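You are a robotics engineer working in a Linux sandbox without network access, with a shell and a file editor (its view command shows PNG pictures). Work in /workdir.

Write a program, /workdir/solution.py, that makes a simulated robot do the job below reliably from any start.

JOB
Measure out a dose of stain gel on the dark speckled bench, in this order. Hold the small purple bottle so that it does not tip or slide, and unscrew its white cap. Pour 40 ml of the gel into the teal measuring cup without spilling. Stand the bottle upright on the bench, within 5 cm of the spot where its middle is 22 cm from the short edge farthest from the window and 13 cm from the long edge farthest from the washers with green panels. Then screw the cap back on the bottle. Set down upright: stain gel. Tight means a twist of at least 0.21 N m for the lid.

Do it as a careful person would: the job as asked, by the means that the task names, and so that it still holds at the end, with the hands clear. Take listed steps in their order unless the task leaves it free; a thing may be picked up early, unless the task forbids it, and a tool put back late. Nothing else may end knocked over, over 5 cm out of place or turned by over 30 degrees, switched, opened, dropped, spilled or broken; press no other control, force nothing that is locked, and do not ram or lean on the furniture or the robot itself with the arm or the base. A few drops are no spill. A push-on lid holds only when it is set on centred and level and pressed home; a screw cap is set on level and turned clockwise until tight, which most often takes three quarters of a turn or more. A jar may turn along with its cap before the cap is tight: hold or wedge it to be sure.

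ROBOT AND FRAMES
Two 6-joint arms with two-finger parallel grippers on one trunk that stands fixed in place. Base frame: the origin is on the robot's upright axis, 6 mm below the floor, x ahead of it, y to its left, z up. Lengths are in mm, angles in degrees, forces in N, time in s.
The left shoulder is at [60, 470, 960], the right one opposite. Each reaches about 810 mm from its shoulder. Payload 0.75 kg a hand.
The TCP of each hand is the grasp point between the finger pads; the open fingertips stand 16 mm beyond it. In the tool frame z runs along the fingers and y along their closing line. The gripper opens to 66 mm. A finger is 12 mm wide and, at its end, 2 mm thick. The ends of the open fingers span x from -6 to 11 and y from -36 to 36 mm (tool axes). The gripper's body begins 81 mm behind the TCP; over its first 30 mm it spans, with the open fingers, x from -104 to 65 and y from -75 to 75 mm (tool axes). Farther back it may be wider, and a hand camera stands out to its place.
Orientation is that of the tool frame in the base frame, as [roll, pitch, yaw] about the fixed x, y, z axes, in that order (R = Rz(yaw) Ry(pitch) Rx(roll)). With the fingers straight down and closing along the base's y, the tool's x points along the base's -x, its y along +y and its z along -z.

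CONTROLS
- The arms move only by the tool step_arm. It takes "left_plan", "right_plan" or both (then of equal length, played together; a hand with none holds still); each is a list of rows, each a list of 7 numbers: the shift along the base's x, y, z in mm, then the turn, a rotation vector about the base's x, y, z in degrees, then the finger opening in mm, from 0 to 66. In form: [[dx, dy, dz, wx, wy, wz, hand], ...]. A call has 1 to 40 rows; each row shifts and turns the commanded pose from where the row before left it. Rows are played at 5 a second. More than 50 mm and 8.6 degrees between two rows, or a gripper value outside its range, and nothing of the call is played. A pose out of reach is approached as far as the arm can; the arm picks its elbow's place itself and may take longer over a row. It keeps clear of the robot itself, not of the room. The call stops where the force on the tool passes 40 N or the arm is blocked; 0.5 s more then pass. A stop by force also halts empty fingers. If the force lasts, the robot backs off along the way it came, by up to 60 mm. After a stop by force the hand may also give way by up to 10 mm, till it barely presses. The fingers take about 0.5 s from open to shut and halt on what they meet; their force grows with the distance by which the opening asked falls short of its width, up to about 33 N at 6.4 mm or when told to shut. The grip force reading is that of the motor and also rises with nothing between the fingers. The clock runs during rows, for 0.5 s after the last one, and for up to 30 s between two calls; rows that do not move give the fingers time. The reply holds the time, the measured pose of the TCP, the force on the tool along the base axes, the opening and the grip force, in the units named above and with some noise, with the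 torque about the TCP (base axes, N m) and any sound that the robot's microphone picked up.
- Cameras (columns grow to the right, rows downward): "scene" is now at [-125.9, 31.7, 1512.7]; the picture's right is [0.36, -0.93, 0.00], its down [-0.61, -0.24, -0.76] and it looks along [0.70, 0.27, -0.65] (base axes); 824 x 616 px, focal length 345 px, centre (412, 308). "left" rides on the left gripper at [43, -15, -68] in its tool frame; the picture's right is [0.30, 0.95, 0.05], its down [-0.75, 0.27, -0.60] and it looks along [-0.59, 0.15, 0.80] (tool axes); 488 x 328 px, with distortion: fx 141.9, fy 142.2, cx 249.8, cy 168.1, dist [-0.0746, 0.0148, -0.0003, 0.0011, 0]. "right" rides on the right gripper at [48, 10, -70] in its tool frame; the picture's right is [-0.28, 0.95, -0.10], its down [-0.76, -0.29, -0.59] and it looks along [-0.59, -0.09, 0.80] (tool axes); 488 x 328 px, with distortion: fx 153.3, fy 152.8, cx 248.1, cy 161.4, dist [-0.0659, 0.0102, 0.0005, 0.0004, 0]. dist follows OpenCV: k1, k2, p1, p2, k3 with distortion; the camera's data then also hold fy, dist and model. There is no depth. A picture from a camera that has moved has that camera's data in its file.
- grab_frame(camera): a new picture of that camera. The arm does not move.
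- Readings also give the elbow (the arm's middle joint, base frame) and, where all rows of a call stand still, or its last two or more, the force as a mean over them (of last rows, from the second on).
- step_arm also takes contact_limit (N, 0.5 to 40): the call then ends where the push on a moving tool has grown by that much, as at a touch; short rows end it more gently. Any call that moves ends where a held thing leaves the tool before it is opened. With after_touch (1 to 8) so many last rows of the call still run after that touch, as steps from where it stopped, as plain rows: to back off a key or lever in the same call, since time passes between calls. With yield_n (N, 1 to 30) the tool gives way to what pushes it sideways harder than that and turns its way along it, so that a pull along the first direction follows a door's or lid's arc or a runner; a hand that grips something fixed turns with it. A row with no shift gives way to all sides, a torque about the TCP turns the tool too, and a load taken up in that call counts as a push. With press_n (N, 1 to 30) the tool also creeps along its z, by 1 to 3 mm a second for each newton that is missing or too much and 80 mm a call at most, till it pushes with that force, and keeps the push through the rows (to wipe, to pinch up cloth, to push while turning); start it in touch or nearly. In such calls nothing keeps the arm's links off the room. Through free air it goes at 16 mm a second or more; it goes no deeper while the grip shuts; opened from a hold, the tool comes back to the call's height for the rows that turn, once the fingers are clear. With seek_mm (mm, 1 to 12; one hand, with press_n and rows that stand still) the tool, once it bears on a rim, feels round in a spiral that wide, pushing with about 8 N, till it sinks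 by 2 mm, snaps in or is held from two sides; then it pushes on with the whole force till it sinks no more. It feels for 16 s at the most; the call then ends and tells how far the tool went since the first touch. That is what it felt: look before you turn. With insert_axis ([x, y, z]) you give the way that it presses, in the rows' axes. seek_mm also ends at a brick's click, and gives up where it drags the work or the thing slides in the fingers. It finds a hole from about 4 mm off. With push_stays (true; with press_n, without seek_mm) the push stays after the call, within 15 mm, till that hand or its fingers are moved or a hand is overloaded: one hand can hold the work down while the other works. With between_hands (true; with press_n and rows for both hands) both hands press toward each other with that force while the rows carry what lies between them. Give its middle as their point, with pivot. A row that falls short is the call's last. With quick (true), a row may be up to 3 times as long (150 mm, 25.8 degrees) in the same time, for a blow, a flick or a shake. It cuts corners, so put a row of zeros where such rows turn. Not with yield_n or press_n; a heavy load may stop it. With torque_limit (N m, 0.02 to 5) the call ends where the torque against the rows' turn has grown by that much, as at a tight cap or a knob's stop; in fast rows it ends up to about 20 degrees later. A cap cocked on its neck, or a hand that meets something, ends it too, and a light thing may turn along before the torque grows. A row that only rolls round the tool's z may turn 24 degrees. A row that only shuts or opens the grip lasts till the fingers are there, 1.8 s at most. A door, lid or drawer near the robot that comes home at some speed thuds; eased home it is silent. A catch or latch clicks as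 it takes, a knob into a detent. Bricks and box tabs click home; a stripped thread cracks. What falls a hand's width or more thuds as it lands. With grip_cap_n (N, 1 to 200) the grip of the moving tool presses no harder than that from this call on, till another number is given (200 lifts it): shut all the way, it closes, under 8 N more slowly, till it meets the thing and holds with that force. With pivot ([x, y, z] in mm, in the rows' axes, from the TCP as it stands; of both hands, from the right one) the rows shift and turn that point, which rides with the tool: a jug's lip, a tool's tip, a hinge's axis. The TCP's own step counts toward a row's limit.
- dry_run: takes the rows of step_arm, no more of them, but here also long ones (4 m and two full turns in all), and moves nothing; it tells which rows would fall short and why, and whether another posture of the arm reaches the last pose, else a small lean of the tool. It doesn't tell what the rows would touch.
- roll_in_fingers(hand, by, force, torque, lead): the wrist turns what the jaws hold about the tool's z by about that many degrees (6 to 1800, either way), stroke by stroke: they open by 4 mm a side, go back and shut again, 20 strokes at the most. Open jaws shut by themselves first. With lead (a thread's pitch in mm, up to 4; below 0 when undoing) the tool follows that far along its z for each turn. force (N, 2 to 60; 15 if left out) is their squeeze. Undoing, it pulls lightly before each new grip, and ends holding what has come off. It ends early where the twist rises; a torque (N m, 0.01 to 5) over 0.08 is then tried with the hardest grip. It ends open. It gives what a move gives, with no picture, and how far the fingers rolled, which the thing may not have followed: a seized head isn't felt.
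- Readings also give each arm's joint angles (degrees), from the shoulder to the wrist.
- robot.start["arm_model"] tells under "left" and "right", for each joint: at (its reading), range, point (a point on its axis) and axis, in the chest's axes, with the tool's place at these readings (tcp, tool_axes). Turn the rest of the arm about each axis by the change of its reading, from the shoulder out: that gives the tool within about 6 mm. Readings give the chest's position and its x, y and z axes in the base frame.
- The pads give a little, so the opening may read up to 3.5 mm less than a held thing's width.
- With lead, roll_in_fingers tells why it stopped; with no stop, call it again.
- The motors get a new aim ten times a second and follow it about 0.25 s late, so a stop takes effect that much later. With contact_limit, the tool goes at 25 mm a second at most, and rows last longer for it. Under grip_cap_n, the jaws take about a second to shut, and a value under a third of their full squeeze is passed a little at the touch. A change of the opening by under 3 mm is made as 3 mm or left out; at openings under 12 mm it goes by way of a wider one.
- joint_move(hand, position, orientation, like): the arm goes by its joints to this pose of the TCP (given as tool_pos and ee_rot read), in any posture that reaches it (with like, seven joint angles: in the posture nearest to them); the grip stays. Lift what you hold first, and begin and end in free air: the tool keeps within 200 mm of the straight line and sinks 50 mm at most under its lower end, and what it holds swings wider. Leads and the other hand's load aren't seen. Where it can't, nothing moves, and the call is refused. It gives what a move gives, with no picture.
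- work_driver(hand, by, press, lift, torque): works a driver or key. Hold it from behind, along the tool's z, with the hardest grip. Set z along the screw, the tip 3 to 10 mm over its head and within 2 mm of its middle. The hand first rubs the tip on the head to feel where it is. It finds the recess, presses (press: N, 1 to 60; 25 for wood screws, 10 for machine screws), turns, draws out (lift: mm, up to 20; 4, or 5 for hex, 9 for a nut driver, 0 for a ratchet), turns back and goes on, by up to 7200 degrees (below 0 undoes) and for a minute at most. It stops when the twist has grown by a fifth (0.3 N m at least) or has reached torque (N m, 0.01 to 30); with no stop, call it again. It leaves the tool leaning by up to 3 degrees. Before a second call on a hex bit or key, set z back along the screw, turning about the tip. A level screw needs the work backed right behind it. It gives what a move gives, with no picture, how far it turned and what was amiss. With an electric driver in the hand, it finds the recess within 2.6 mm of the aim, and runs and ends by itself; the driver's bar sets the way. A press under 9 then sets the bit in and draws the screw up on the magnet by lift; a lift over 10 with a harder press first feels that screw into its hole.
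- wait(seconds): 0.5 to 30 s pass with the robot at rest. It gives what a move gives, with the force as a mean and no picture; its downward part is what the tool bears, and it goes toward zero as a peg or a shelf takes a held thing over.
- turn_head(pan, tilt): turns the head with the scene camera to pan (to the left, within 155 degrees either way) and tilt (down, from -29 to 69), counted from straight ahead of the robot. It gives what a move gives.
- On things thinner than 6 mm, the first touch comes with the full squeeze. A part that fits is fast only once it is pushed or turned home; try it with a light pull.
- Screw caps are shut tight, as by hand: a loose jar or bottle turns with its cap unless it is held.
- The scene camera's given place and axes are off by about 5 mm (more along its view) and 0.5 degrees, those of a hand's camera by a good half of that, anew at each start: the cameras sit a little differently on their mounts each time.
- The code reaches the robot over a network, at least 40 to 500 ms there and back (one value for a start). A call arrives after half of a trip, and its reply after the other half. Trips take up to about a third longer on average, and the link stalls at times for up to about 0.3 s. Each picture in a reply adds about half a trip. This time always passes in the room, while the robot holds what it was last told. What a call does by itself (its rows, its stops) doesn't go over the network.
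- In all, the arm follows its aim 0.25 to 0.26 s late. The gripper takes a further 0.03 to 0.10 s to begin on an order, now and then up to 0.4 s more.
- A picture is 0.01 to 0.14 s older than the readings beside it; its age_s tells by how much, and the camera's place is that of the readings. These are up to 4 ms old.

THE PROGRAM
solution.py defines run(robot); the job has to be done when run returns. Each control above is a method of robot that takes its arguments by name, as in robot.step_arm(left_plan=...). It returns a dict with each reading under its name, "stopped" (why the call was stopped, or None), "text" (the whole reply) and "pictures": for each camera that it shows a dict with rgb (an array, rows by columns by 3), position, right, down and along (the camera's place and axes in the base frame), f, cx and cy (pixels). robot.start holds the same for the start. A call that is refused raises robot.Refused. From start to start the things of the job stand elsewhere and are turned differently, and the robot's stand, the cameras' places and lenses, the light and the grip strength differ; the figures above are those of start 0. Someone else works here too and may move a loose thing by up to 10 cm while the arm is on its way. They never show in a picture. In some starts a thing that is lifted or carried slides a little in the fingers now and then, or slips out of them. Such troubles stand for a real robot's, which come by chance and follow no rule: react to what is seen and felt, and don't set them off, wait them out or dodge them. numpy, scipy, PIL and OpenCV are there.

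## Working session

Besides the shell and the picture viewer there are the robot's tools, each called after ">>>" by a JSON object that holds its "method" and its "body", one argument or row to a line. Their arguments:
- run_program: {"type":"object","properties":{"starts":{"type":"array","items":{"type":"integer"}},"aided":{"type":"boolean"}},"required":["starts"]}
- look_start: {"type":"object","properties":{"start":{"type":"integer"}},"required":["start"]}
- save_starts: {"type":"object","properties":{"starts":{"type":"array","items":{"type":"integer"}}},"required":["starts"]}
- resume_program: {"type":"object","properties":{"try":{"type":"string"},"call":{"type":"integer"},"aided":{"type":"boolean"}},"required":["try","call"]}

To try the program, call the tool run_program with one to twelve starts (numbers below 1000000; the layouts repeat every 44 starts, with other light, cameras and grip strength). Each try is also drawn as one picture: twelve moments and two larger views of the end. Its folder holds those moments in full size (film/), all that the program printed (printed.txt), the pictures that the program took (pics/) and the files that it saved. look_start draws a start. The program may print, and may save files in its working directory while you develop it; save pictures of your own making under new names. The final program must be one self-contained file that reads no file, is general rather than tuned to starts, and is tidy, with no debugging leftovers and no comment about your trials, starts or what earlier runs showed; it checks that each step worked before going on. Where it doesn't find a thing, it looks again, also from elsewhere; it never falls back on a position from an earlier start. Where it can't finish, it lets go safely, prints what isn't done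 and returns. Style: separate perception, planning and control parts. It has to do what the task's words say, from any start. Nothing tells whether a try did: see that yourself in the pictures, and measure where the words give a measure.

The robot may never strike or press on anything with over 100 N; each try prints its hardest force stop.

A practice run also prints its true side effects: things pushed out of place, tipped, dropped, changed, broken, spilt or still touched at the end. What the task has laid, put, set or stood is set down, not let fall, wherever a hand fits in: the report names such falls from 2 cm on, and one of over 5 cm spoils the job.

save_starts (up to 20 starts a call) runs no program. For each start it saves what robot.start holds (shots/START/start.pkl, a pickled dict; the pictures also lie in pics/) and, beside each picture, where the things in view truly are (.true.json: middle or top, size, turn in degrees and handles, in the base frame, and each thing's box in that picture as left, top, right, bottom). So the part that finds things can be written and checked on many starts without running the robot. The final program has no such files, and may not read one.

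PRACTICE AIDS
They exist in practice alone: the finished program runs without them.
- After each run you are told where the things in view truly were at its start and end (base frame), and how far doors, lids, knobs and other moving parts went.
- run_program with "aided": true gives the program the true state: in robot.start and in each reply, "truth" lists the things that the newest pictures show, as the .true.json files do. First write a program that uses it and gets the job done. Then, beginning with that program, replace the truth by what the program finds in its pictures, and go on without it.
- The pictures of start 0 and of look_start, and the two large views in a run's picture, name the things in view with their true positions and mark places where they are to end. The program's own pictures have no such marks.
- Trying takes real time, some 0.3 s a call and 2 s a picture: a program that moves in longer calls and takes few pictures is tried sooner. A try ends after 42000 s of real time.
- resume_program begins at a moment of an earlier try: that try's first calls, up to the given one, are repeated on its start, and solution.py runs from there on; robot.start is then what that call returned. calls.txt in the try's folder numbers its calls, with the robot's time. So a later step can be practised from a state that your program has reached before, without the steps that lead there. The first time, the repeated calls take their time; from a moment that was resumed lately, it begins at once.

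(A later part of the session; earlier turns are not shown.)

```bash
cd /workdir; wc -l src/*.py; grep -n "TOO_AWKWARD" src/*.py; cat src/5_job.py
```

```text
  130 src/0_geometry.py
  486 src/1_perception.py
   97 src/2_survey.py
  323 src/3_planning.py
  200 src/4_control.py
  714 src/5_job.py
 1950 total
src/5_job.py:12:TOO_AWKWARD = 3.5
src/5_job.py:168:            return 2 * pour.cost + min(hold.cost, TOO_AWKWARD)
src/5_job.py:230:            if self.hold.cost > TOO_AWKWARD:
src/5_job.py:543:        if pour.cost > TOO_AWKWARD:
src/5_job.py:643:        if plan.cost > TOO_AWKWARD or self.shape is SHUT_BOTTLE:


# =============================================================================
# The job
# =============================================================================

DOSE, SPOT_RADIUS = 40.0, 50.0
LEAST_SCORE = {"bottle": 0.33, "cup": 0.5, "close": 0.25}  # shares of an outline that are believed
BODY_WIDTH, CAP_WIDTH, EMPTY_WIDTH = (33.0, 48.0), (16.0, 30.0), 8.0
FULL_GRIP, TIGHTENING_GRIP, TIGHT_TWIST = 200.0, 22.0, 0.24
LEAST_UNSCREWING, LEAST_SCREWING = 165.0, 240.0  # angles after which the cap may be free, or tight
TOO_AWKWARD = 3.5


def between(value, limits):
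    return limits[0] < value < limits[1]


class Scene:
    """Where the bench and the things on it are."""

    def __init__(self, rig):
        self.rig, self.survey = rig, rig.survey
        self.pan = rig.reading["head pan, tilt"][0]
        self.shapes = {"bottle": SHUT_BOTTLE, "cup": CUP}
        self.overviews, self.calibrated = [], set()
        self.corner = self.clutter = None

    @property
    def bottle(self):
        return self.survey.place("bottle")

    @property
    def cup(self):
        return self.survey.place("cup")

    @property
    def goal(self):
        return self.corner + self.survey.room @ GOAL

    @property
    def posts(self):
        return np.vstack([posts_at(self.cup, 33.0, CUP_RIM), posts_at(self.clutter, 11.0, 48.0)])

    @property
    def places(self):
        return free_places(self.corner, self.survey.room, self.posts)

    def scan(self):
        """Pictures from the head, ever farther to either side of the work."""
        for aside in (0, -20, 20, -55, 55, -100, 100):
            yield self.rig.gaze(self.pan + aside)

    def find_window(self):
        views = []
        for asides in ((0, -60, 60), (-130, 130)):
            views += [self.rig.gaze(self.pan + aside) for aside in asides]
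            headings = room_headings(views[0])
            shares = window_shares(views, headings)
            if shares.max() > 0.4:
                self.survey["heading"] = headings[shares.argmax()]
                self.survey.note_lines(views[0], 0.5)
                return self.survey.solve()
        raise Trouble("the window isn't to be seen")

    def spot(self, view, name):
        """A thing in a picture from the head, or None, and whether it has left its known place."""
        seen = find_upright(view, self.shapes[name], np.array([500.0, 0.0, self.survey.height]), 900)
        if seen is None or seen.score < LEAST_SCORE[name]:
            return None, False
        known = self.survey.place(name)
        return seen, known is not None and norm(np.cross(unit(seen.foot - view.origin), seen.foot - known)) > 12

    def find(self, *names):
        missing = list(names)
        for view in self.scan():
            for name in list(missing):
                seen, moved = self.spot(view, name)
                if seen is not None:
                    self.survey.note_thing(view, name, seen, moved)
                    missing.remove(name)
            if not missing:
                return self.survey.solve()
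        raise Trouble(f"the {missing[0]} isn't to be seen standing on the bench")

    def has_changed(self, *names):
        """Whether one of these things, which an arm may hide, shows clearly in a new place."""
        view, changed = self.rig.look("scene"), False
        for name in names:
            seen, moved = self.spot(view, name)
            if moved and seen.score > LEAST_SCORE[name] + 0.08:
                self.survey.note_thing(view, name, seen, moved)
                self.survey.solve()
                changed = True
        return changed

    def map_bench(self):
        views = [self.survey.correct(view) for view in self.overviews]
        corner = find_bench_corner(views, self.survey.room, self.cup)
        if corner is None:
            corner = find_bench_corner(list(self.scan()), self.survey.room, self.cup)
        if corner is None:
            raise Trouble("the bench's corner isn't to be seen")
        self.corner = corner
        if self.clutter is None:
            self.clutter = find_clutter(views[0], self.corner, self.survey.room, self.cup)
        self.clutter[:, 2] = self.survey.height

    def explore(self):
        self.find_window()
        self.find("bottle", "cup")
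        self.pan = bearing(self.bottle + self.cup)
        self.overviews = [self.rig.gaze(self.pan + aside, tilt) for aside, tilt in ((0, 45), (-25, 52), (12, 56))]
        self.map_bench()

    def calibrate(self, arm):
        """Learn how an arm's readings are off, from what its camera shows in several poses."""
        count = 0
        for _ in range(3):
            views = [arm.look()]
            for joints in survey_poses(arm.hand, self.bottle, self.posts):
                arm.swing(joints)
                views.append(arm.look())
            arm.park()
            for doubt in (5.0, 1.0):
                for view in views:
                    self.survey.note_lines(view, doubt)
                self.survey.solve()
            self.find("bottle", "cup")
            for view, (name, shape) in itertools.product(views[1:], self.shapes.items()):
                seen = find_upright(self.survey.correct(view), shape, self.survey.place(name), 42, 20)
                if seen is not None and seen.score > LEAST_SCORE[name] + 0.08:
                    self.survey.note_thing(view, name, seen)
                    count += name == "bottle"
            self.survey.solve()
            if count >= 4:
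                break
        self.calibrated.add(arm.hand)
        self.map_bench()


class Job:
    """One hand, the holder, has the bottle and pours; the other, the turner, works the cap."""

    def __init__(self, robot):
        self.rig = Rig(robot)
        self.scene = Scene(self.rig)
        self.holder, self.turner = self.rig.arms.values()
        self.hold, self.skew = None, np.zeros(3)  # skew: by how much the two arms' reckonings differ
        self.unscrewed, self.seated = 0.0, False  # how far the cap has been undone, and whether it is back on
        self.dose = Dose()
        self.tilt, self.unread = DRY_TILT, False  # the last tip, and whether its portion is still to be measured

    @property
    def shape(self):
        return self.scene.shapes["bottle"]

    @property
    def hand_gap(self):
        return self.turner.pose[0][2] - self.holder.pose[0][2]

    # ---- the bottle ----

    def choose_hands(self):
        def cost(hand):
            pour = plan_pour(hand, USUAL_LOAD, self.scene.cup, self.scene.posts)
            hold = plan_at_goal(plan_hold, hand, self.scene.goal, self.scene.posts)
            return 2 * pour.cost + min(hold.cost, TOO_AWKWARD)

        hand = min(HANDS, key=cost)
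        self.holder, self.turner = self.rig.arms[hand], self.rig.arms[OTHER[hand]]

    def come_over(self, arm, pose):
        arm.swing(hover(arm.hand, *pose, max(self.scene.survey.height + 175, pose[0][2] + 35)))

    @staticmethod
    def come_down(arm, pose):
        arm.go(pose[0] + 35 * UP, pose[1], within=15)
        arm.go(*pose, within=6)

    def withdraw(self, arm):
        if arm.parked:
            return
        tcp, axes = arm.pose
        tcp = tcp - 55 * unit(flat(axes[:, 2])) + 10 * UP
        arm.go(tcp, axes, within=15, stride=10)
        arm.go(tcp + 45 * UP, axes, within=25)
        arm.swing(hover(arm.hand, tcp, axes, self.scene.survey.height + 215))
        arm.park()

    def close_on_bottle(self, arm, foot, heading):
        """Close in on the bottle by sight and shut the fingers; tells whether they hold it."""
        for _ in range(5):
            seen = find_close_up(arm.look(), self.shape, foot)
            if seen is None:
                return False
            foot = seen.foot
            tcp, axes = body_grip(foot, heading)
            miss = (tcp - arm.pose[0]) @ about_z(heading)
            if norm(miss / [3.0, 2.5, 4.0]) < 1:
                break
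            if abs(miss[1]) > 5 and miss[0] > 30:
                arm.go(*body_grip(foot, heading, miss[0]), within=4)
            arm.go(tcp, axes, stride=10)
        arm.grip(0.0, grip_cap_n=FULL_GRIP)
        if not between(arm.width, BODY_WIDTH):
            arm.grip(OPEN)
            return False
        arm.load = arm.as_load(track(arm.look(), self.shape, foot, UP, BODY_GRIP))
        return True

    def grasp_bottle(self, arm, plan):
        ready = body_grip(plan.foot, plan.heading, 60, 8)
        arm.opening = OPEN
        self.come_over(arm, ready)
        if self.scene.has_changed("bottle", "cup"):
            return False
        self.come_down(arm, ready)
        return not self.scene.has_changed("cup") and self.close_on_bottle(arm, plan.foot, plan.heading)

    def hold_bottle(self):
        """Have the holder take the bottle where it stands, unless it has it."""
        arm, scene = self.holder, self.scene
        if arm.load or (not arm.parked and self.close_on_bottle(arm, self.hold.foot, self.hold.heading)):
            return
        for _ in range(4):
            self.withdraw(arm)
            scene.find("bottle", "cup")
            self.hold = plan_hold(arm.hand, scene.bottle, scene.posts)
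            if self.hold.cost > TOO_AWKWARD:
                self.hold = plan_grasp(arm.hand, scene.bottle, scene.posts)
            if self.grasp_bottle(arm, self.hold):
                return
        raise Trouble("the bottle couldn't be taken again")

    def check_load(self, arm):
        """Note how the bottle sits in the fingers; unless they still have it well, give it up."""
        if between(arm.width, BODY_WIDTH):
            foot, axis = arm.carried
            seen = track_held(arm.look(), self.shape, foot, axis, BODY_GRIP)
            if seen.score > LEAST_SCORE["close"] and max(norm(seen.foot - foot), angle_between(seen.axis, axis)) > 2.5:
                arm.load = arm.as_load(seen)
            if norm(arm.load.foot) < BODY_GRIP + 16 and landing_lean(arm.load) < 0.6 * SAFE_LEAN:
                return
        else:
            arm.load = Load(-LIP * arm.load.axis, arm.load.axis)
        if arm.width > EMPTY_WIDTH:
            self.put_aside(arm)
        arm.release(OPEN)
        self.withdraw(arm)
        raise LostHold("the bottle slipped in the fingers")

    def lift_bottle(self, arm):
        for height in (30, CARRY_LIFT):
            rise = self.scene.survey.height + height - arm.carried[0][2]
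            if rise > 14:
                arm.go(arm.pose[0] + rise * UP, arm.pose[1], within=14, stride=7)
                self.check_load(arm)

    def swing_bottle(self, arm, plan):
        above = flat(plan.foot) + (self.scene.survey.height + CARRY_LIFT) * UP
        arm.swing(inverse(arm.hand, *upright_pose(arm.load, above, plan.heading)), step=4)

    def carry_bottle(self, arm, plan, height):
        """Bring the bottle, upright, to a height above a planned place."""
        self.lift_bottle(arm)
        self.swing_bottle(arm, plan)
        self.check_load(arm)
        arm.go(*upright_pose(arm.load, plan.foot + height * UP, plan.heading), within=6, stride=14)
        self.check_load(arm)

    def lower_bottle(self, arm, place):
        """Lower the bottle until the bench bears it, and open the fingers; gives its foot."""
        bench = self.scene.survey.height
        if arm.carried[0][2] > bench + 14:
            arm.go(*landing_pose(arm.load, flat(place) + (bench + 12) * UP, arm.heading), within=5, stride=8)
        heights = [lowest_edge(*arm.carried) - bench]
        for _ in range(20):
            arm.shift(-4 * UP, stride=2.1)
            heights.append(lowest_edge(*arm.carried) - bench)
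            patience = 2 if heights[-1] < 6 else 5
            if len(heights) > patience and heights[-1 - patience] - heights[-1] < 3:
                break
        foot = arm.carried[0]
        arm.release(OPEN)
        return foot

    def put_aside(self, arm):
        """Set the bottle down right where it is, or else on a free part of the bench."""
        scene, place = self.scene, arm.carried[0]
        if place[2] > scene.survey.height + 20 and not is_free(place, scene.corner, scene.survey.room, scene.posts):
            plan = cheapest(plan_grasp(arm.hand, foot, scene.posts) for foot in scene.places)
            self.swing_bottle(arm, plan)
            place = plan.foot
        self.lower_bottle(arm, place)

    def bear_down(self):
        """Have the holder keep the bottle on the bench, if it stands there."""
        if self.holder.carried[0][2] < self.scene.survey.height + 20:
            self.holder.take_stock()
            self.holder.shift(-9 * UP)

    def stand_bottle(self, arm, plan):
        """Stand the bottle on a planned place; gives its foot."""
        self.carry_bottle(arm, plan, 30)
        foot = self.lower_bottle(arm, plan.foot)
        seen = find_close_up(arm.look(), self.shape, foot)
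        if seen is None:
            self.withdraw(arm)
            raise LostHold("the bottle doesn't stand where it was set down")
        return seen.foot

    def take_bottle(self):
        """Get hold of the bottle, after moving it if both hands can't work on it where it stands."""
        scene = self.scene
        for _ in range(12):
            self.choose_hands()
            holder = self.holder
            here = plan_hold(holder.hand, scene.bottle, scene.posts)
            better = cheapest(plan_hold(holder.hand, place, scene.posts) for place in scene.places)
            grasps = {arm: plan_grasp(arm.hand, scene.bottle, scene.posts) for arm in (holder, self.turner)}
            carrier = min(grasps, key=lambda arm: grasps[arm].cost)
            aloft = min(here.cost, better.cost) > 1.5 and carrier is holder
            stays = aloft or here.cost < better.cost + 0.5
            self.hold = grasps[holder] if aloft else here
            unready = [arm for arm in (grasps if stays else [carrier]) if arm.hand not in scene.calibrated]
            if unready:
                scene.calibrate(unready[-1])
                continue
            if stays and self.grasp_bottle(holder, self.hold):
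                return
            if not stays and self.grasp_bottle(carrier, grasps[carrier]):
                self.stand_bottle(carrier, plan_grasp(carrier.hand, better.foot, scene.posts))
            self.withdraw(holder if stays else carrier)
            scene.find("bottle", "cup")
        raise Trouble("the bottle couldn't be taken")

    def present_bottle(self):
        """Lift the held bottle between the arms, where the turner gets at it easily."""
< truncated lines 353-395 >
... to another; gives the angle."""
        turner, centre = self.turner, self.holder.pose[0] + to_cap
        pitch = stroke_pitch(turner.hand, centre)
        if norm(wrist_offset(turner.hand, centre, side_grip(start, pitch))) > LONGEST_SPAN + 7:
            raise LostHold("the cap is beyond the hand's reach")
        self.sweep(centre, start, pitch)
        if norm(turner.pose[0] - centre) > 3:
            turner.go(centre, side_grip(start, pitch), within=3)
        turner.grip(0.0, grip_cap_n=grip)
        if not between(turner.width, CAP_WIDTH) or not between(self.holder.width, BODY_WIDTH):
            raise LostHold("the fingers missed the cap or lost the bottle")
        return self.sweep(flat(centre) + (turner.pose[0][2] + THREAD_LEAD * (end - start) / 360) * UP, end, pitch)

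    def cap_lifts(self):
        """Pull lightly on the cap, and tell whether the hands part."""
        before = self.hand_gap
        self.turner.take_stock()
        for _ in range(3):
            self.turner.shift(11 * UP, stride=4)
            if self.hand_gap - before > 7:
                self.turner.shift(40 * UP)
                return True
        self.turner.shift(-33 * UP, stride=8)
        return False

    def cap_comes_off(self, to_cap):
        """After the hands have parted, tell whether the turner has the cap alone; else put things back."""
        holder, turner = self.holder, self.turner
        if not between(turner.width, CAP_WIDTH):
            return False
        if not hangs_from(turner.look(), turner.pose[0]):
            return True
        holder.release(OPEN)
        turner.go(self.hold.foot + BODY_GRIP * UP + to_cap, turner.pose[1], within=4, stride=6)
        if not self.close_on_bottle(holder, self.hold.foot, self.hold.heading):
            raise LostHold("the bottle slipped in the fingers")
        return False

    def check_cap(self):
        """Make sure that the turner has the cap, and see how it sits in the fingers."""
        turner = self.turner
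        if turner.load is None or not between(turner.width, CAP_WIDTH):
            turner.load = None
            raise Trouble("the cap isn't in the fingers")
        seen = track(turner.look(), CAP, *turner.carried, 11.0)
        if seen.score > LEAST_SCORE["close"]:
            turner.load = turner.as_load(seen)

    def unscrew(self):
        """Turn the cap stroke by stroke until it lifts off."""
        turner, hold = self.turner, self.hold
        ready = cap_grip(self.holder.carried[0], hold.outer, 55)
        turner.opening = AJAR
        self.bear_down()
        self.come_over(turner, ready)
        to_cap = None
        while True:
            if to_cap is None:
                self.come_down(turner, ready)
                to_cap = self.find_cap()
            self.unscrewed += self.stroke(to_cap, hold.low, hold.high, FULL_GRIP)
            if self.unscrewed > LEAST_UNSCREWING and self.cap_lifts():
                if self.cap_comes_off(to_cap):
                    break
                to_cap = None
            turner.release(AJAR)
            if self.unscrewed > 1200:
                raise Trouble("the cap doesn't come off")
        tcp, axes = turner.pose
        turner.go(tcp + 10 * UP - 60 * axes[:, 2], axes, within=15)
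        turner.load = Load((CAP_SEAT + THREAD_LEAD - CAP_GRIP) * UP @ axes, UP @ axes)
        self.scene.shapes["bottle"] = OPEN_BOTTLE
        self.check_cap()
        turner.park()

    def cap_offset(self):
        """The way from the bottle's mouth to the rim of the held cap."""
        holder, turner = self.holder, self.turner
        offset, self.skew = sight_cap_and_neck(holder.look(), turner.look(), holder.carried, turner.carried, self.skew)
        return offset

    def centre_cap(self, heading):
        """Bring the cap over the neck by sight; gives what is left of its offset, and the level tool axes."""
        turner = self.turner
        tcp, axes = upright_pose(turner.load, self.on_bottle(LIP + 20), heading)
        turner.go(tcp, axes, within=4, stride=8)
        offset = self.cap_offset()
        for _ in range(6):
            if norm((offset - 11 * UP) @ about_z(heading) / [1.3, 2.5, 10.0]) < 1:
                break
            turner.take_stock()
            turner.line(turner.pose[0] - offset + 11 * UP, axes, stride=4)
            offset = self.cap_offset()
        return offset, axes

    def seat_cap(self):
        """Set the cap on the neck, and make sure that it has sunk to the thread and hides it."""
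        holder, turner = self.holder, self.turner
        heading = min(self.hold.outer + SHORT_STROKE, self.hold.high)
        ready = cap_grip(self.on_bottle(0), heading, 50, 45)
        self.come_over(turner, ready)
        self.come_down(turner, ready)
        for _ in range(6):
            self.check_cap()
            offset, axes = self.centre_cap(heading)
            mouth = turner.aimed_pose[0] + axes @ turner.load.foot - offset
            for pose in hooking_poses(turner.hand, turner.load, axes, mouth, offset[2]):
                turner.line(*pose, stride=1.5, swing=2)
            offset = turner.carried[0] - self.on_bottle(LIP)
            sunk = offset[2] < -9 and norm(flat(offset)) < 12
            if sunk and wears_cap(turner.look(), self.on_bottle(0), holder.carried[1]):
                self.scene.shapes["bottle"], self.seated = SHUT_BOTTLE, True
                return
            turner.shift(55 * UP)
            turner.go(*ready, within=6)
        raise Trouble("the cap doesn't go onto the neck")

    def screw_on(self):
        """Turn the seated cap into its thread before letting go of it, and then on until it is tight."""
        turner = self.turner
        self.bear_down()
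        turner.relax()
        turned = self.sweep(turner.pose[0] - 3 * UP, self.hold.low, turner.pitch)
        rim, axis = turner.carried
        to_cap = rim + (CAP_GRIP - CAP_SEAT - 2) * axis - self.holder.pose[0]
        turner.release(AJAR)
        self.tighten(to_cap, turned, [])

    def finish_screwing(self):
        """Take up a cap that may be nearly tight; a swing with open fingers shows the joints' own twist."""
        turner, hold = self.turner, self.hold
        ready = cap_grip(self.holder.carried[0], hold.outer, 55)
        self.come_over(turner, ready)
        self.come_down(turner, ready)
        to_cap = self.find_cap()
        centre = self.holder.pose[0] + to_cap
        for heading in (hold.high, hold.low):
            self.sweep(centre, heading, stroke_pitch(turner.hand, centre))
        self.tighten(to_cap, LEAST_SCREWING, [turner.twist] * 3)

    def tighten(self, to_cap, turned, twists):
        """Turn the cap until it resists twice running; the light grip slips before the thread can strip.

        The first three twists are what a loose cap reads as.
        """
        turner, hold, firm = self.turner, self.hold, 0
        while firm < 2:
            if turned > 900:
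                raise Trouble("the cap doesn't feel tight")
            start = min(hold.low + 30, hold.high) if firm else hold.high
            turned += self.stroke(to_cap, start, hold.low, TIGHTENING_GRIP if turned < 600 else FULL_GRIP)
            twists.append(turner.twist)
            firm = firm + 1 if twists[-1] - np.median(twists[:3]) > TIGHT_TWIST and turned > LEAST_SCREWING else 0
            turner.release(AJAR)

    # ---- the dose ----

    def see_cup(self, cup, tilt, depth):
        """Carry the bottle beside the cup's expected place; gives the cup as seen from there, or None."""
        arm, posts = self.holder, self.scene.posts
        pour = plan_pour(arm.hand, arm.load, cup, posts)
        if pour.cost > TOO_AWKWARD:
            raise Trouble("the cup is out of reach")
        peek = plan_peek(arm.hand, arm.view, arm.load, cup, posts, inverse(arm.hand, pour.tcp, pour.axes), tilt, depth)
        arm.swing(inverse(arm.hand, peek.tcp, peek.axes), step=3)
        self.check_load(arm)
        return find_upright(arm.view, CUP, cup, 24, 9, favour=0.04)

    def reach_cup(self):
        """The cup's place, as the holder sees it."""
        arm, scene = self.holder, self.scene
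        for _ in range(3):
            seen = self.see_cup(scene.cup, LOOK_TILT, CUP_RIM)
            if seen is not None:
                return seen.foot
            aside = body_grip(scene.cup, bearing(scene.cup - SHOULDER[arm.hand]), 180)
            arm.swing(hover(arm.hand, *aside, scene.survey.height + 200), step=4)
            scene.find("cup")
        raise Trouble("the cup isn't to be seen from the hand")

    def tip_to(self, tilt):
        """Roll the bottle to a tilt, the last of the way slowly, hold it there a moment and roll it back."""
        arm = self.holder

        def roll_through(tilts):
            start, axes = arm.aim, arm.pose[1]
            arm.play([start + roll_to_tilt(arm.hand, axes, arm.load, t) * np.eye(6)[5] for t in tilts])

        def tilt_now():
            return angle_between(arm.carried[1], UP)

        roll_through([*np.arange(tilt_now(), tilt - 5, 3.0)[1:], *np.arange(tilt - 5, tilt - 0.5), *[tilt] * 9])
        self.tilt, self.unread = tilt_now(), True
        roll_through([*np.arange(self.tilt - 2, PEEK_TILT, -4.0), PEEK_TILT])

    def pour_portion(self, cup):
        """Pour a portion that stays short of the dose, unless the cup has been moved; tells whether it did."""
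        arm = self.holder
        pour = plan_pour(arm.hand, arm.load, cup, self.scene.posts)
        axes = tilted(arm.hand, pour.axes, arm.load, min(self.tilt, PEEK_TILT))
        arm.swing(inverse(arm.hand, pour.tcp + 45 * UP, axes), step=3)
        self.check_load(arm)
        if self.scene.has_changed("cup"):
            return False
        arm.go(pour_pose(arm.hand, axes, arm.load, cup)[0], axes, within=7, stride=14)
        self.tip_to(plan_tilt(self.dose.content, DOSE - self.dose.poured, self.dose.last_portion))
        arm.take_stock()
        arm.shift(50 * UP, stride=14)
        return True

    def read_dose(self, cup):
        """Look into the cup and note how much it holds; gives its place."""
        for believable_drop in (2.5, 5.0, 10.0):
            seen = self.see_cup(cup, PEEK_TILT, 0)
            shown = seen and cup_volume(gel_level(self.holder.view, seen))
            if seen is not None and shown > self.dose.shown - believable_drop:
                self.dose.note(self.tilt, shown)
                self.unread = False
                return seen.foot
            cup = self.reach_cup()
        raise Trouble("the level in the cup isn't to be seen")

    # ---- the steps ----

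    def open_bottle(self):
        if self.scene.corner is None:
            for arm in self.rig.arms.values():
                arm.unfold()
            self.scene.explore()
        else:
            self.let_go()
            self.scene.find("bottle", "cup")
        self.take_bottle()
        aloft = not isinstance(self.hold, Hold)
        if aloft:
            self.present_bottle()
        self.unscrew()
        if not aloft:  # let the bottle settle upright before it is lifted
            self.hold = self.hold._replace(foot=self.lower_bottle(self.holder, self.holder.carried[0]))

    def pour(self):
        if self.shape is not OPEN_BOTTLE:
            raise Trouble("the bottle isn't open")
        self.hold_bottle()
        self.scene.has_changed("cup")
        self.lift_bottle(self.holder)
        cup = self.reach_cup()
        for _ in range(16):
            cup = self.read_dose(cup) if self.unread or self.pour_portion(cup) else self.reach_cup()
            if self.dose.poured > DOSE - 1.3:
                break
        if abs(self.dose.poured - DOSE) > 4:
            raise Trouble(f"the cup holds {self.dose.poured:.0f} ml")

    def stand_at_goal(self):
        if self.hold is None:
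            raise Trouble("the bottle wasn't found")
        self.retire_turner()
        self.hold_bottle()
        where = self.holder.hand, self.scene.goal, self.scene.posts
        plan = plan_at_goal(plan_hold, *where)
        if plan.cost > TOO_AWKWARD or self.shape is SHUT_BOTTLE:
            plan = plan_at_goal(plan_grasp, *where)
        self.hold = plan._replace(foot=self.stand_bottle(self.holder, plan))

    def close_bottle(self):
        if self.shape is OPEN_BOTTLE:
            self.check_cap()
            self.hold_bottle()
            if not isinstance(self.hold, Hold):
                self.present_bottle()
            self.seat_cap()
            self.screw_on()
        elif self.seated:
            self.retire_turner()
            self.hold_bottle()
            self.present_bottle()
            self.finish_screwing()
        else:
            raise Trouble("the cap wasn't taken off")

    def return_bottle(self):
        """Bring the bottle back to its spot if it had to be lifted to be closed."""
        if self.hold is not None and norm(self.hold.foot - self.scene.goal) > SPOT_RADIUS - 5:
            self.stand_at_goal()

    def let_go(self):
        """Set down whatever is still held, and take the hands away."""
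        self.retire_turner()
        if self.holder.load:
            self.put_aside(self.holder)
        self.withdraw(self.holder)
        if self.turner.load:
            self.lay_cap_down()

    def retire_turner(self):
        if not self.turner.load and self.turner.opening < AJAR:
            self.turner.release(AJAR)
        self.withdraw(self.turner)

    def lay_cap_down(self):
        turner, scene = self.turner, self.scene
        posts = np.vstack([scene.posts, posts_at(self.hold.foot, 25.0, LIP)])
        _, tcp, axes = plan_lay_down(turner.hand, free_places(scene.corner, scene.survey.room, posts), posts)
        turner.swing(inverse(turner.hand, tcp + 150 * UP, axes))
        turner.go(tcp, axes, within=4, stride=10)
        turner.release(AJAR)
        turner.go(tcp + 150 * UP, axes, within=25)
        turner.park()

    def check_result(self):
        if self.hold is not None:
            self.scene.find("bottle", "cup")
            if norm(self.scene.bottle - self.scene.goal) > SPOT_RADIUS:
                raise Trouble("the bottle stands too far from its spot")


def run(robot):
    job = Job(robot)
    steps = [("unscrewing the cap", job.open_bottle), ("pouring 40 ml", job.pour),
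             ("standing the bottle on its spot", job.stand_at_goal), ("screwing the cap on", job.close_bottle),
             ("bringing the bottle back to its spot", job.return_bottle), ("taking the hands away", job.let_go),
             ("leaving bottle and cup in place", job.check_result)]
    for task, step in steps:
        for tries_left in (4, 3, 2, 1, 0):
            try:
                step()
                break
            except (Trouble, robot.Refused, np.linalg.LinAlgError) as trouble:
                if not (isinstance(trouble, LostHold) and tries_left):
                    print(f"Not done: {task} ({trouble}).")
                    break
    print(f"The cup holds about {job.dose.poured:.0f} ml.")
```

```bash
cd /workdir; sed -n 350,398p src/5_job.py; cat src/3_planning.py
```

```text
        if wider is not None and wider.score > seen.score + 0.03:
            seen = wider
        if seen.score < LEAST_SCORE["close"]:
            raise Trouble("the held bottle isn't to be seen from the other hand")
        if not wears_cap(view, seen.foot, seen.axis):
            raise Trouble("the cap isn't on the bottle")
        self.skew = seen.foot - foot + CAP_GRIP * (seen.axis - axis)

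    def on_bottle(self, height):
        """A point on the held bottle's axis, by the turner's reckoning."""
        foot, axis = self.holder.carried
        return foot + self.skew + height * axis

    def find_cap(self):
        """Bring the turner's open fingers round the cap by sight; gives the way from the holder to the cap."""
        for _ in range(4):
            self.see_held_bottle()
            if norm(self.on_bottle(CAP_GRIP) - self.turner.pose[0]) < 6:
                break
            self.turner.go(self.on_bottle(CAP_GRIP), side_grip(self.hold.outer, 0.0), within=3, stride=10)
        return self.on_bottle(CAP_GRIP) - self.holder.pose[0]

    def sweep(self, centre, heading, pitch):
        """Swing the turner round a point to a heading; gives the angle that it has turned."""
        turner = self.turner
        turner.take_stock()
        tcp, start = turner.pose[0], heading + wrap(turner.heading - heading)
        shares = np.linspace(0, 1, int(abs(heading - start) / 5) + 2)[1:]
        turner.follow((tcp + s * (centre - tcp), side_grip(start + s * (heading - start), pitch)) for s in shares)
        return abs(wrap(turner.heading - start))

    def stroke(self, to_cap, start, end, grip):
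        """Take the cap at one heading and turn it to another; gives the angle."""
        turner, centre = self.turner, self.holder.pose[0] + to_cap
        pitch = stroke_pitch(turner.hand, centre)
        if norm(wrist_offset(turner.hand, centre, side_grip(start, pitch))) > LONGEST_SPAN + 7:
            raise LostHold("the cap is beyond the hand's reach")
        self.sweep(centre, start, pitch)
        if norm(turner.pose[0] - centre) > 3:
            turner.go(centre, side_grip(start, pitch), within=3)
        turner.grip(0.0, grip_cap_n=grip)
        if not between(turner.width, CAP_WIDTH) or not between(self.holder.width, BODY_WIDTH):
            raise LostHold("the fingers missed the cap or lost the bottle")
        return self.sweep(flat(centre) + (turner.pose[0][2] + THREAD_LEAD * (end - start) / 360) * UP, end, pitch)

    def cap_lifts(self):
        """Pull lightly on the cap, and tell whether the hands part."""
        before = self.hand_gap
        self.turner.take_stock()


# =============================================================================
# Planning
# =============================================================================

GOAL = np.array([220.0, 130.0, 0.0])  # from the bench's corner, along its long and its short edge
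BODY_GRIP, BODY_PITCH, CAP_GRIP = 65.0, 10.0, 124.0
OPEN, AJAR = 66.0, 46.0
SHORT_STROKE, THREAD_LEAD = 20.0, 3.0
CARRY_LIFT, POUR_HEIGHT = 100.0, 112.0
LOOK_TILT, DRY_TILT, PEEK_TILT, LAST_TILT = 42.0, 58.0, 68.0, 105.0
FULL_BOTTLE, FLOW = 120.0, 4.0  # ml; ml in one tip for each mm that the gel stands over the lip
FLOW_DOUBT = 5.5  # ml
UNDERSIDE = np.array([67.0, 0.0, -95.0])  # the lowest point of a level hand, in the tool frame
SAFE_LEAN = 16.0  # a bottle that is let go at this lean rights itself

Load = namedtuple("Load", "foot axis")  # a held thing, in the tool frame
Pose = namedtuple("Pose", "cost tcp axes")
Grasp = namedtuple("Grasp", "cost foot heading")
Hold = namedtuple("Hold", "cost foot heading low high outer")  # a grasp with the other hand's headings
USUAL_LOAD = Load(-BODY_GRIP * UP @ side_grip(0.0, BODY_PITCH), UP @ side_grip(0.0, BODY_PITCH))


def cheapest(plans):
    return min(plans, key=lambda plan: plan.cost)


def posts_at(feet, radius, height):
    """Upright cylinders as rows of (x, y, top, radius)."""
    feet = np.reshape(feet, (-1, 3))
    return np.column_stack([feet + height * UP, np.full(len(feet), radius)])


def finger_spheres(opening):
    finger = np.array([[2, 1, 8, 9], [4, 5, -20, 15], [20, 10, -48, 16], [-5, 12, -52, 17], [0, 17, -88, 26]])
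    finger = finger + [0, opening / 2, 0, 0]
    return np.vstack([finger, finger * [1, -1, 1, 1]])


def hand_spheres(hand, opening):
    """Spheres that cover a gripper, as rows of (tool x, y, z, radius)."""
    body = [[0, 0, -115, 38], [0, 0, -165, 38], [0, 0, -215, 38], [-68, 0, -105, 40], [45, 14 * SIDE[hand], -80, 24]]
    return np.vstack([finger_spheres(opening), body])


def bottle_spheres(load):
    heights, radii = [8, 24, 40, 56, 72, 88, 104, 120], [23, 23, 23, 23, 22, 16, 13, 12]
    return np.column_stack([load.foot + np.outer(heights, load.axis), radii])


def clearance(spheres, tcp, axes, posts):
    centres = (tcp + spheres[:, :3] @ axes.T)[:, None]
    beside = np.maximum(norm(centres[..., :2] - posts[:, :2]) - posts[:, 3], 0.0)
    above = np.maximum(centres[..., 2] - posts[:, 2], 0.0)
    return (np.hypot(beside, above) - spheres[:, 3:]).min()


def excess(value, easy, limit):
    """0 up to the easy value, 1 at the limit, and steeply more beyond it."""
    share = np.maximum((value - easy) / (limit - easy), 0.0)
    return share ** 4 + 20 * np.maximum(share - 1, 0.0)


def strain(hand, tcp, axes, posts, opening=OPEN):
    """How awkward a pose is: below 1 it can be used."""
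    q, wrist = inverse(hand, tcp, axes), wrist_offset(hand, tcp, axes)
    return (excess(norm(wrist), 520, 594) + excess(norm(flat(wrist)), 230, 120)
            + excess(abs(q[3]), 110, 166) + excess(abs(q[5]), 120, 166)
            + excess(q[4], -26, -9) + excess(q[4], -70, -100)
            + excess(clearance(hand_spheres(hand, opening), tcp, axes, posts), 30, 2))


def body_grip(foot, heading, back=0.0, lift=0.0):
    return foot + about_z(heading) @ [-back, 0.0, BODY_GRIP + lift], side_grip(heading, BODY_PITCH)


def cap_grip(foot, heading, back=0.0, lift=0.0):
    return foot + about_z(heading) @ [-back, 0.0, CAP_GRIP + lift], side_grip(heading, 0.0)


def stroke_pitch(hand, cap):
    """Upward pitch of the fingers that keeps a stretched arm's wrist bent as it swings round the cap."""
    bend = inverse(hand, cap, side_grip(bearing(cap - SHOULDER[hand]), 0.0))[4]
    return np.clip(-20.0 - bend, -10.0, 0.0)


def hover(hand, tcp, axes, height):
    """Joint angles at an easy reach, from which the hand can come down to a pose."""
    wrist = flat(wrist_offset(hand, tcp, axes))
    nearer = unit(wrist) * min(490.0 - norm(wrist), 0.0)
    return inverse(hand, flat(tcp) + nearer + height * UP, axes)


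def headings_around(hand, foot, width):
    return bearing(foot - SHOULDER[hand]) + np.arange(-width, width + 1, 5.0)


def grasp_costs(hand, foot, posts):
    """Headings from which a hand might take the bottle's body, and how awkward each is."""
    headings = headings_around(hand, foot, 65)
    return headings, np.array([max(strain(hand, *body_grip(foot, h, back, lift), posts)
                                   for back, lift in ((0, 0), (55, 5), (0, 40))) for h in headings])


def plan_grasp(hand, foot, posts):
    headings, costs = grasp_costs(hand, foot, posts)
    costs = costs + 1e-4 * np.abs(headings - headings.mean())
    return Grasp(costs.min(), foot, headings[costs.argmin()])


def plan_hold(holder, foot, posts):
    """How one hand holds the bottle while the other swings round its cap, well clear of the first."""
    turner, side = OTHER[holder], SIDE[holder]
    holds, hold_costs = grasp_costs(holder, foot, posts)
    turns = headings_around(turner, foot, 50)
    turn_costs = [strain(turner, *cap_grip(foot, h), posts, AJAR) for h in turns]
    raised_costs = [strain(turner, *cap_grip(foot, h, 0, 42), posts, AJAR) for h in turns]
    plans = []
    for low, high in itertools.combinations(range(len(turns)), 2):
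        sweep = turns[high] - turns[low]
        if SHORT_STROKE - 1 < sweep < 66:
            inner, outer = (high, low) if side > 0 else (low, high)
            apart = side * (holds - turns[inner])
            costs = (hold_costs + max(*turn_costs[low:high + 1], raised_costs[outer]) + 0.5 * (20 / sweep) ** 2
                     + excess(apart, 120, 92) + excess(apart, 120, 180))
            plans.append(Hold(costs.min(), foot, holds[costs.argmin()], turns[low], turns[high], turns[outer]))
    return cheapest(plans)


def crowding(foot, posts):
    return excess((norm(foot[:2] - posts[:, :2]) - posts[:, 3]).min(), 60, 32)


def plan_at_goal(planner, hand, goal, posts):
    """The best grasp or hold at the goal or a little beside it."""
    feet = [goal] + [goal + about_z(a) @ [r, 0, 0] for r in (16.0, 32.0) for a in range(0, 360, 30)]
    plans = [planner(hand, foot, posts) for foot in feet]
    return min(plans, key=lambda plan: plan.cost + crowding(plan.foot, posts) + (norm(plan.foot - goal) / 45) ** 2)


def is_free(foot, corner, room, posts):
    """Whether there is room for the bottle on the bench under a point."""
    return ((foot - corner) @ room)[:2].min() > 30 and crowding(foot, posts) < 1


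def free_places(corner, room, posts):
    """Points all over the free end of the bench."""
    feet = corner + lattice(np.array([135.0, 135.0, 0.0]), [90, 90, 0], 45.0) @ room.T
    return [foot for foot in feet if crowding(foot, posts) < 0.02]


def plan_hold_aloft(holder, height, posts):
    """The best hold in the air, between the arms."""
    return cheapest(plan_hold(holder, foot, posts) for foot in lattice([400.0, 0.0, height], [60, 60, 0], 60.0))


def plan_lay_down(hand, places, posts):
    """A pose that brings the held cap down to the bench."""
    poses = [(place + 20 * UP, side_grip(heading, 42.0))
             for place in places for heading in headings_around(hand, place, 50)]
    return cheapest(Pose(max(strain(hand, tcp + lift * UP, axes, posts, AJAR) for lift in (0, 40)), tcp, axes)
                    for tcp, axes in poses)


def survey_poses(hand, foot, posts):
    """Joint angles from which a hand's camera sees the bottle and the room in several ways."""
    stations = [(0, 5, 0, 140, 220), (20, 15, -70, 90, 180), (25, 22, 0, 90, 155),
                (0, 10, 0, 110, 170), (-25, 22, 0, 90, 155), (-20, 15, 70, 90, 180)]

    def poses(skew, retreat):
        middle = bearing(foot - SHOULDER[hand]) + skew
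        origin = foot - about_z(middle) @ [retreat, 0.0, 0.0]
        return [(origin + about_z(middle + aside) @ [-back, 0.0, height], side_grip(middle + aside, pitch, roll))
                for aside, pitch, roll, back, height in stations]

    def cost(choice):
        return max(strain(hand, *pose, posts) for pose in poses(*choice)) + abs(choice[0]) / 200 + choice[1] / 300

    choices = itertools.product(SIDE[hand] * np.array([0, -20, -40, 20, 40]), range(0, 400, 30))
    return [inverse(hand, *pose) for pose in poses(*min(choices, key=cost))]


def upright_pose(load, foot, heading):
    """Tool pose that stands a held thing on a point."""
    axes = side_grip(heading, 0.0)
    axes = turn_onto(axes @ load.axis, UP) @ axes
    return foot - axes @ load.foot, axes


def landing_lean(load):
    """How far a held bottle has to lean for its foot to reach the bench before the hand's underside does."""
    return np.degrees(max(6.0 - (UNDERSIDE - load.foot) @ load.axis, 0.0) / (BASE.radii.max() - UNDERSIDE[2]))


def landing_pose(load, foot, heading):
    """Tool pose that sets a held bottle on a point, with the hand clear of the bench."""
    tcp, axes = upright_pose(load, foot, heading)
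    lean = turn(min(landing_lean(load), SAFE_LEAN) * about_z(heading)[:, 1])
    return foot + lean @ (tcp - foot), lean @ axes


def lowest_edge(foot, axis):
    return foot[2] - BASE.radii.max() * norm(flat(axis))


def hooking_poses(hand, load, axes, mouth, height):
    """Tool poses that lean the cap, hook its low side over the neck, which centres it, and level it."""
    low = SIDE[hand] * unit(np.cross(axes[:, 2], UP))
    for aside, rise, lean in ((4, height, 14), (4, -5, 14), (-10, -9, 14), (-10, -13, 0), (0, -20, 0), (0, -28, 0)):
        leaning = turn(lean * np.cross(UP, low)) @ axes
        yield mouth + aside * low + rise * UP - leaning @ load.foot, leaning


def roll_to_tilt(hand, axes, load, tilt):
    """Roll about the tool's z that tilts the held bottle outward, this far from the vertical."""
    up = UP @ axes
    cos = (np.cos(np.radians(tilt)) - up[2] * load.axis[2]) / (norm(up[:2]) * norm(load.axis[:2]))
    return wrap(bearing(up) - bearing(load.axis) + SIDE[hand] * np.degrees(np.arccos(np.clip(cos, -1, 1))))


def tilted(hand, axes, load, tilt):
    return axes @ about_z(roll_to_tilt(hand, axes, load, tilt))


def pour_pose(hand, axes, load, cup):
    """Pose at the resting tilt from which a roll alone pours into the middle of the cup."""
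    level = tilted(hand, axes, load, 88.0)
    lip = cup + POUR_HEIGHT * UP - 7.0 * level @ load.axis
    return lip - level @ (load.foot + LIP * load.axis), tilted(hand, axes, load, PEEK_TILT)


def plan_pour(hand, load, cup, posts):
    plans = []
    for heading, pitch in itertools.product(headings_around(hand, cup, 50), (3.0, 9.0, 15.0)):
        tcp, axes = pour_pose(hand, side_grip(heading, pitch), load, cup)
        cost = max(strain(hand, tcp + lift * UP, tilted(hand, axes, load, tilt), posts, 42.0)
                   for lift, tilt in ((50, PEEK_TILT), (0, PEEK_TILT), (0, LAST_TILT)))
        inward = SIDE[hand] * wrap(heading - bearing(cup - SHOULDER[hand]))
        plans.append(Pose(cost + abs(inward + 12) / 200 + pitch / 300, tcp, axes))
    return cheapest(plans)


def sight_cost(view, tcp, axes, load, cup, depth):
    """How badly a hand camera sees the whole cup, and its far wall down to a height."""
    ring = np.array([about_z(a)[0] for a in range(0, 360, 30)])
    outline = np.vstack([cup + z * UP + CUP_WALL.radius(z) * ring for z in (0.0, CUP_RIM)])
    pixels = view.project(outline)
    margin = np.minimum(pixels, np.array(view.rgb.shape[1::-1]) - pixels).min() / view.focal[0]
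    spheres = np.vstack([bottle_spheres(load), finger_spheres(42.0)])
    centres = tcp + spheres[:, :3] @ axes.T - view.origin
    free = (norm(np.cross(unit(outline - view.origin)[:, None], centres)) - spheres[:, 3]).min()
    eye, wall = view.origin - cup, cup + 26.0 * unit(flat(cup - view.origin))
    lowest = CUP_RIM - 55.0 * (eye[2] - CUP_RIM) / max(norm(flat(eye)) - 30.0, 1.0)
    blur = 1.0 / norm(view.project(wall + 21 * UP) - view.project(wall + 20 * UP))
    return excess(margin, 0.14, -0.03) + excess(free, 8, -2) + excess(lowest, depth - 14, depth + 6) + blur / 4


def plan_peek(hand, view, load, cup, posts, near, tilt, depth):
    """Pose from which the pouring hand's camera looks past its tilted bottle into the cup."""
    sights = []
    for pitch in (8.0, 16.0, 23.0, 30.0, 37.0):
        axes = tilted(hand, side_grip(0.0, pitch), load, tilt)
        for aside, rise, reach in itertools.product(range(34, 59, 6), (0, 8, 16), (165, 190, 220, 255)):
            sight = axes @ turn([SIDE[hand] * aside, 0, 0]) @ about_y(-rise)[:, 2]
            tcp = cup + 30 * UP - reach * sight - axes @ view.mount[0]
            cost = sight_cost(view.carried(tcp, axes), tcp, axes, load, cup, depth)
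            sights.append(Pose(cost + excess(clearance(bottle_spheres(load), tcp, axes, posts), 40, 10), tcp, axes))
    plans = []
    for sight in sorted(sights, key=lambda pose: pose.cost)[:50]:
        for heading in headings_around(hand, cup, 40):
            tcp, axes = cup + about_z(heading) @ (sight.tcp - cup), about_z(heading) @ sight.axes
            detour = np.abs(inverse(hand, tcp, axes) - near).max() / 400
            plans.append(Pose(sight.cost + strain(hand, tcp, axes, posts, 42.0) + detour, tcp, axes))
    return cheapest(plans)


def outflow(content, tilt):
    """Millilitres that one tip to a tilt lets out: the gel flows the faster the higher it stands over the lip."""
    heights, heads = np.arange(2.5, LIP, 1.0), np.arange(0.0, 60.0, 0.5)
    radii = np.interp(heights, *np.vstack([LABEL.profile[:2], CONE.profile]).T) - 1.2
    slope = np.radians(90.0 - tilt)
    surface = np.clip(((LIP - heights) * np.tan(slope) - radii[-1] + heads[:, None] / np.cos(slope)) / radii, -1, 1)
    volumes = (radii ** 2 * (np.arccos(-surface) + surface * np.sqrt(1 - surface ** 2))).sum(1) / 1000
    left = content
    for _ in range(20):
        left = left - FLOW * np.interp(left, volumes, heads) / 20
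    return content - left


def content_after(tilt, amount):
    """The most gel that can be left in the bottle after a tip to a tilt has let this amount out."""
    contents = np.arange(amount, amount + FULL_BOTTLE, 0.25)
    return contents[outflow(contents, tilt) <= amount + 0.1].max() - amount


def plan_tilt(content, missing, last_portion):
    """The tilt for the next portion; the more is missing or came last time, the more is left for later portions."""
    portion = max(missing - max(0.42 * (missing - 2.5), 0.2 * last_portion), 0.3 * missing)
    tilts = np.arange(PEEK_TILT + 5, LAST_TILT, 0.25)
    return tilts[[outflow(max(content, missing + 3), tilt) <= portion for tilt in tilts]].max(initial=tilts[0])


class Dose:
    """How much gel the cup shows, how much more was due without showing, and what the bottle still has."""

    def __init__(self):
        self.shown, self.unseen, self.content, self.last_portion = 0.0, 0.0, FULL_BOTTLE, 0.0

    @property
    def poured(self):
        """Gel that doesn't show counts once it is more than the flow can be misjudged by."""
        return self.shown + (self.unseen if self.unseen > FLOW_DOUBT else 0.0)

    def note(self, tilt, shown):
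        """Take in what the cup shows after a tip to a tilt."""
        due, rise = outflow(self.content, tilt), max(shown - self.shown, 0.0)
        self.last_portion = rise
        if self.shown > 3 and rise < 1.5 and self.unseen + due > 3.5:
            self.unseen, self.content = self.unseen + due, self.content - due
        else:
            share = due / (due + self.unseen) if self.unseen else 1.0
            self.shown, self.unseen, self.content = shown, 0.0, content_after(tilt, share * rise)
```

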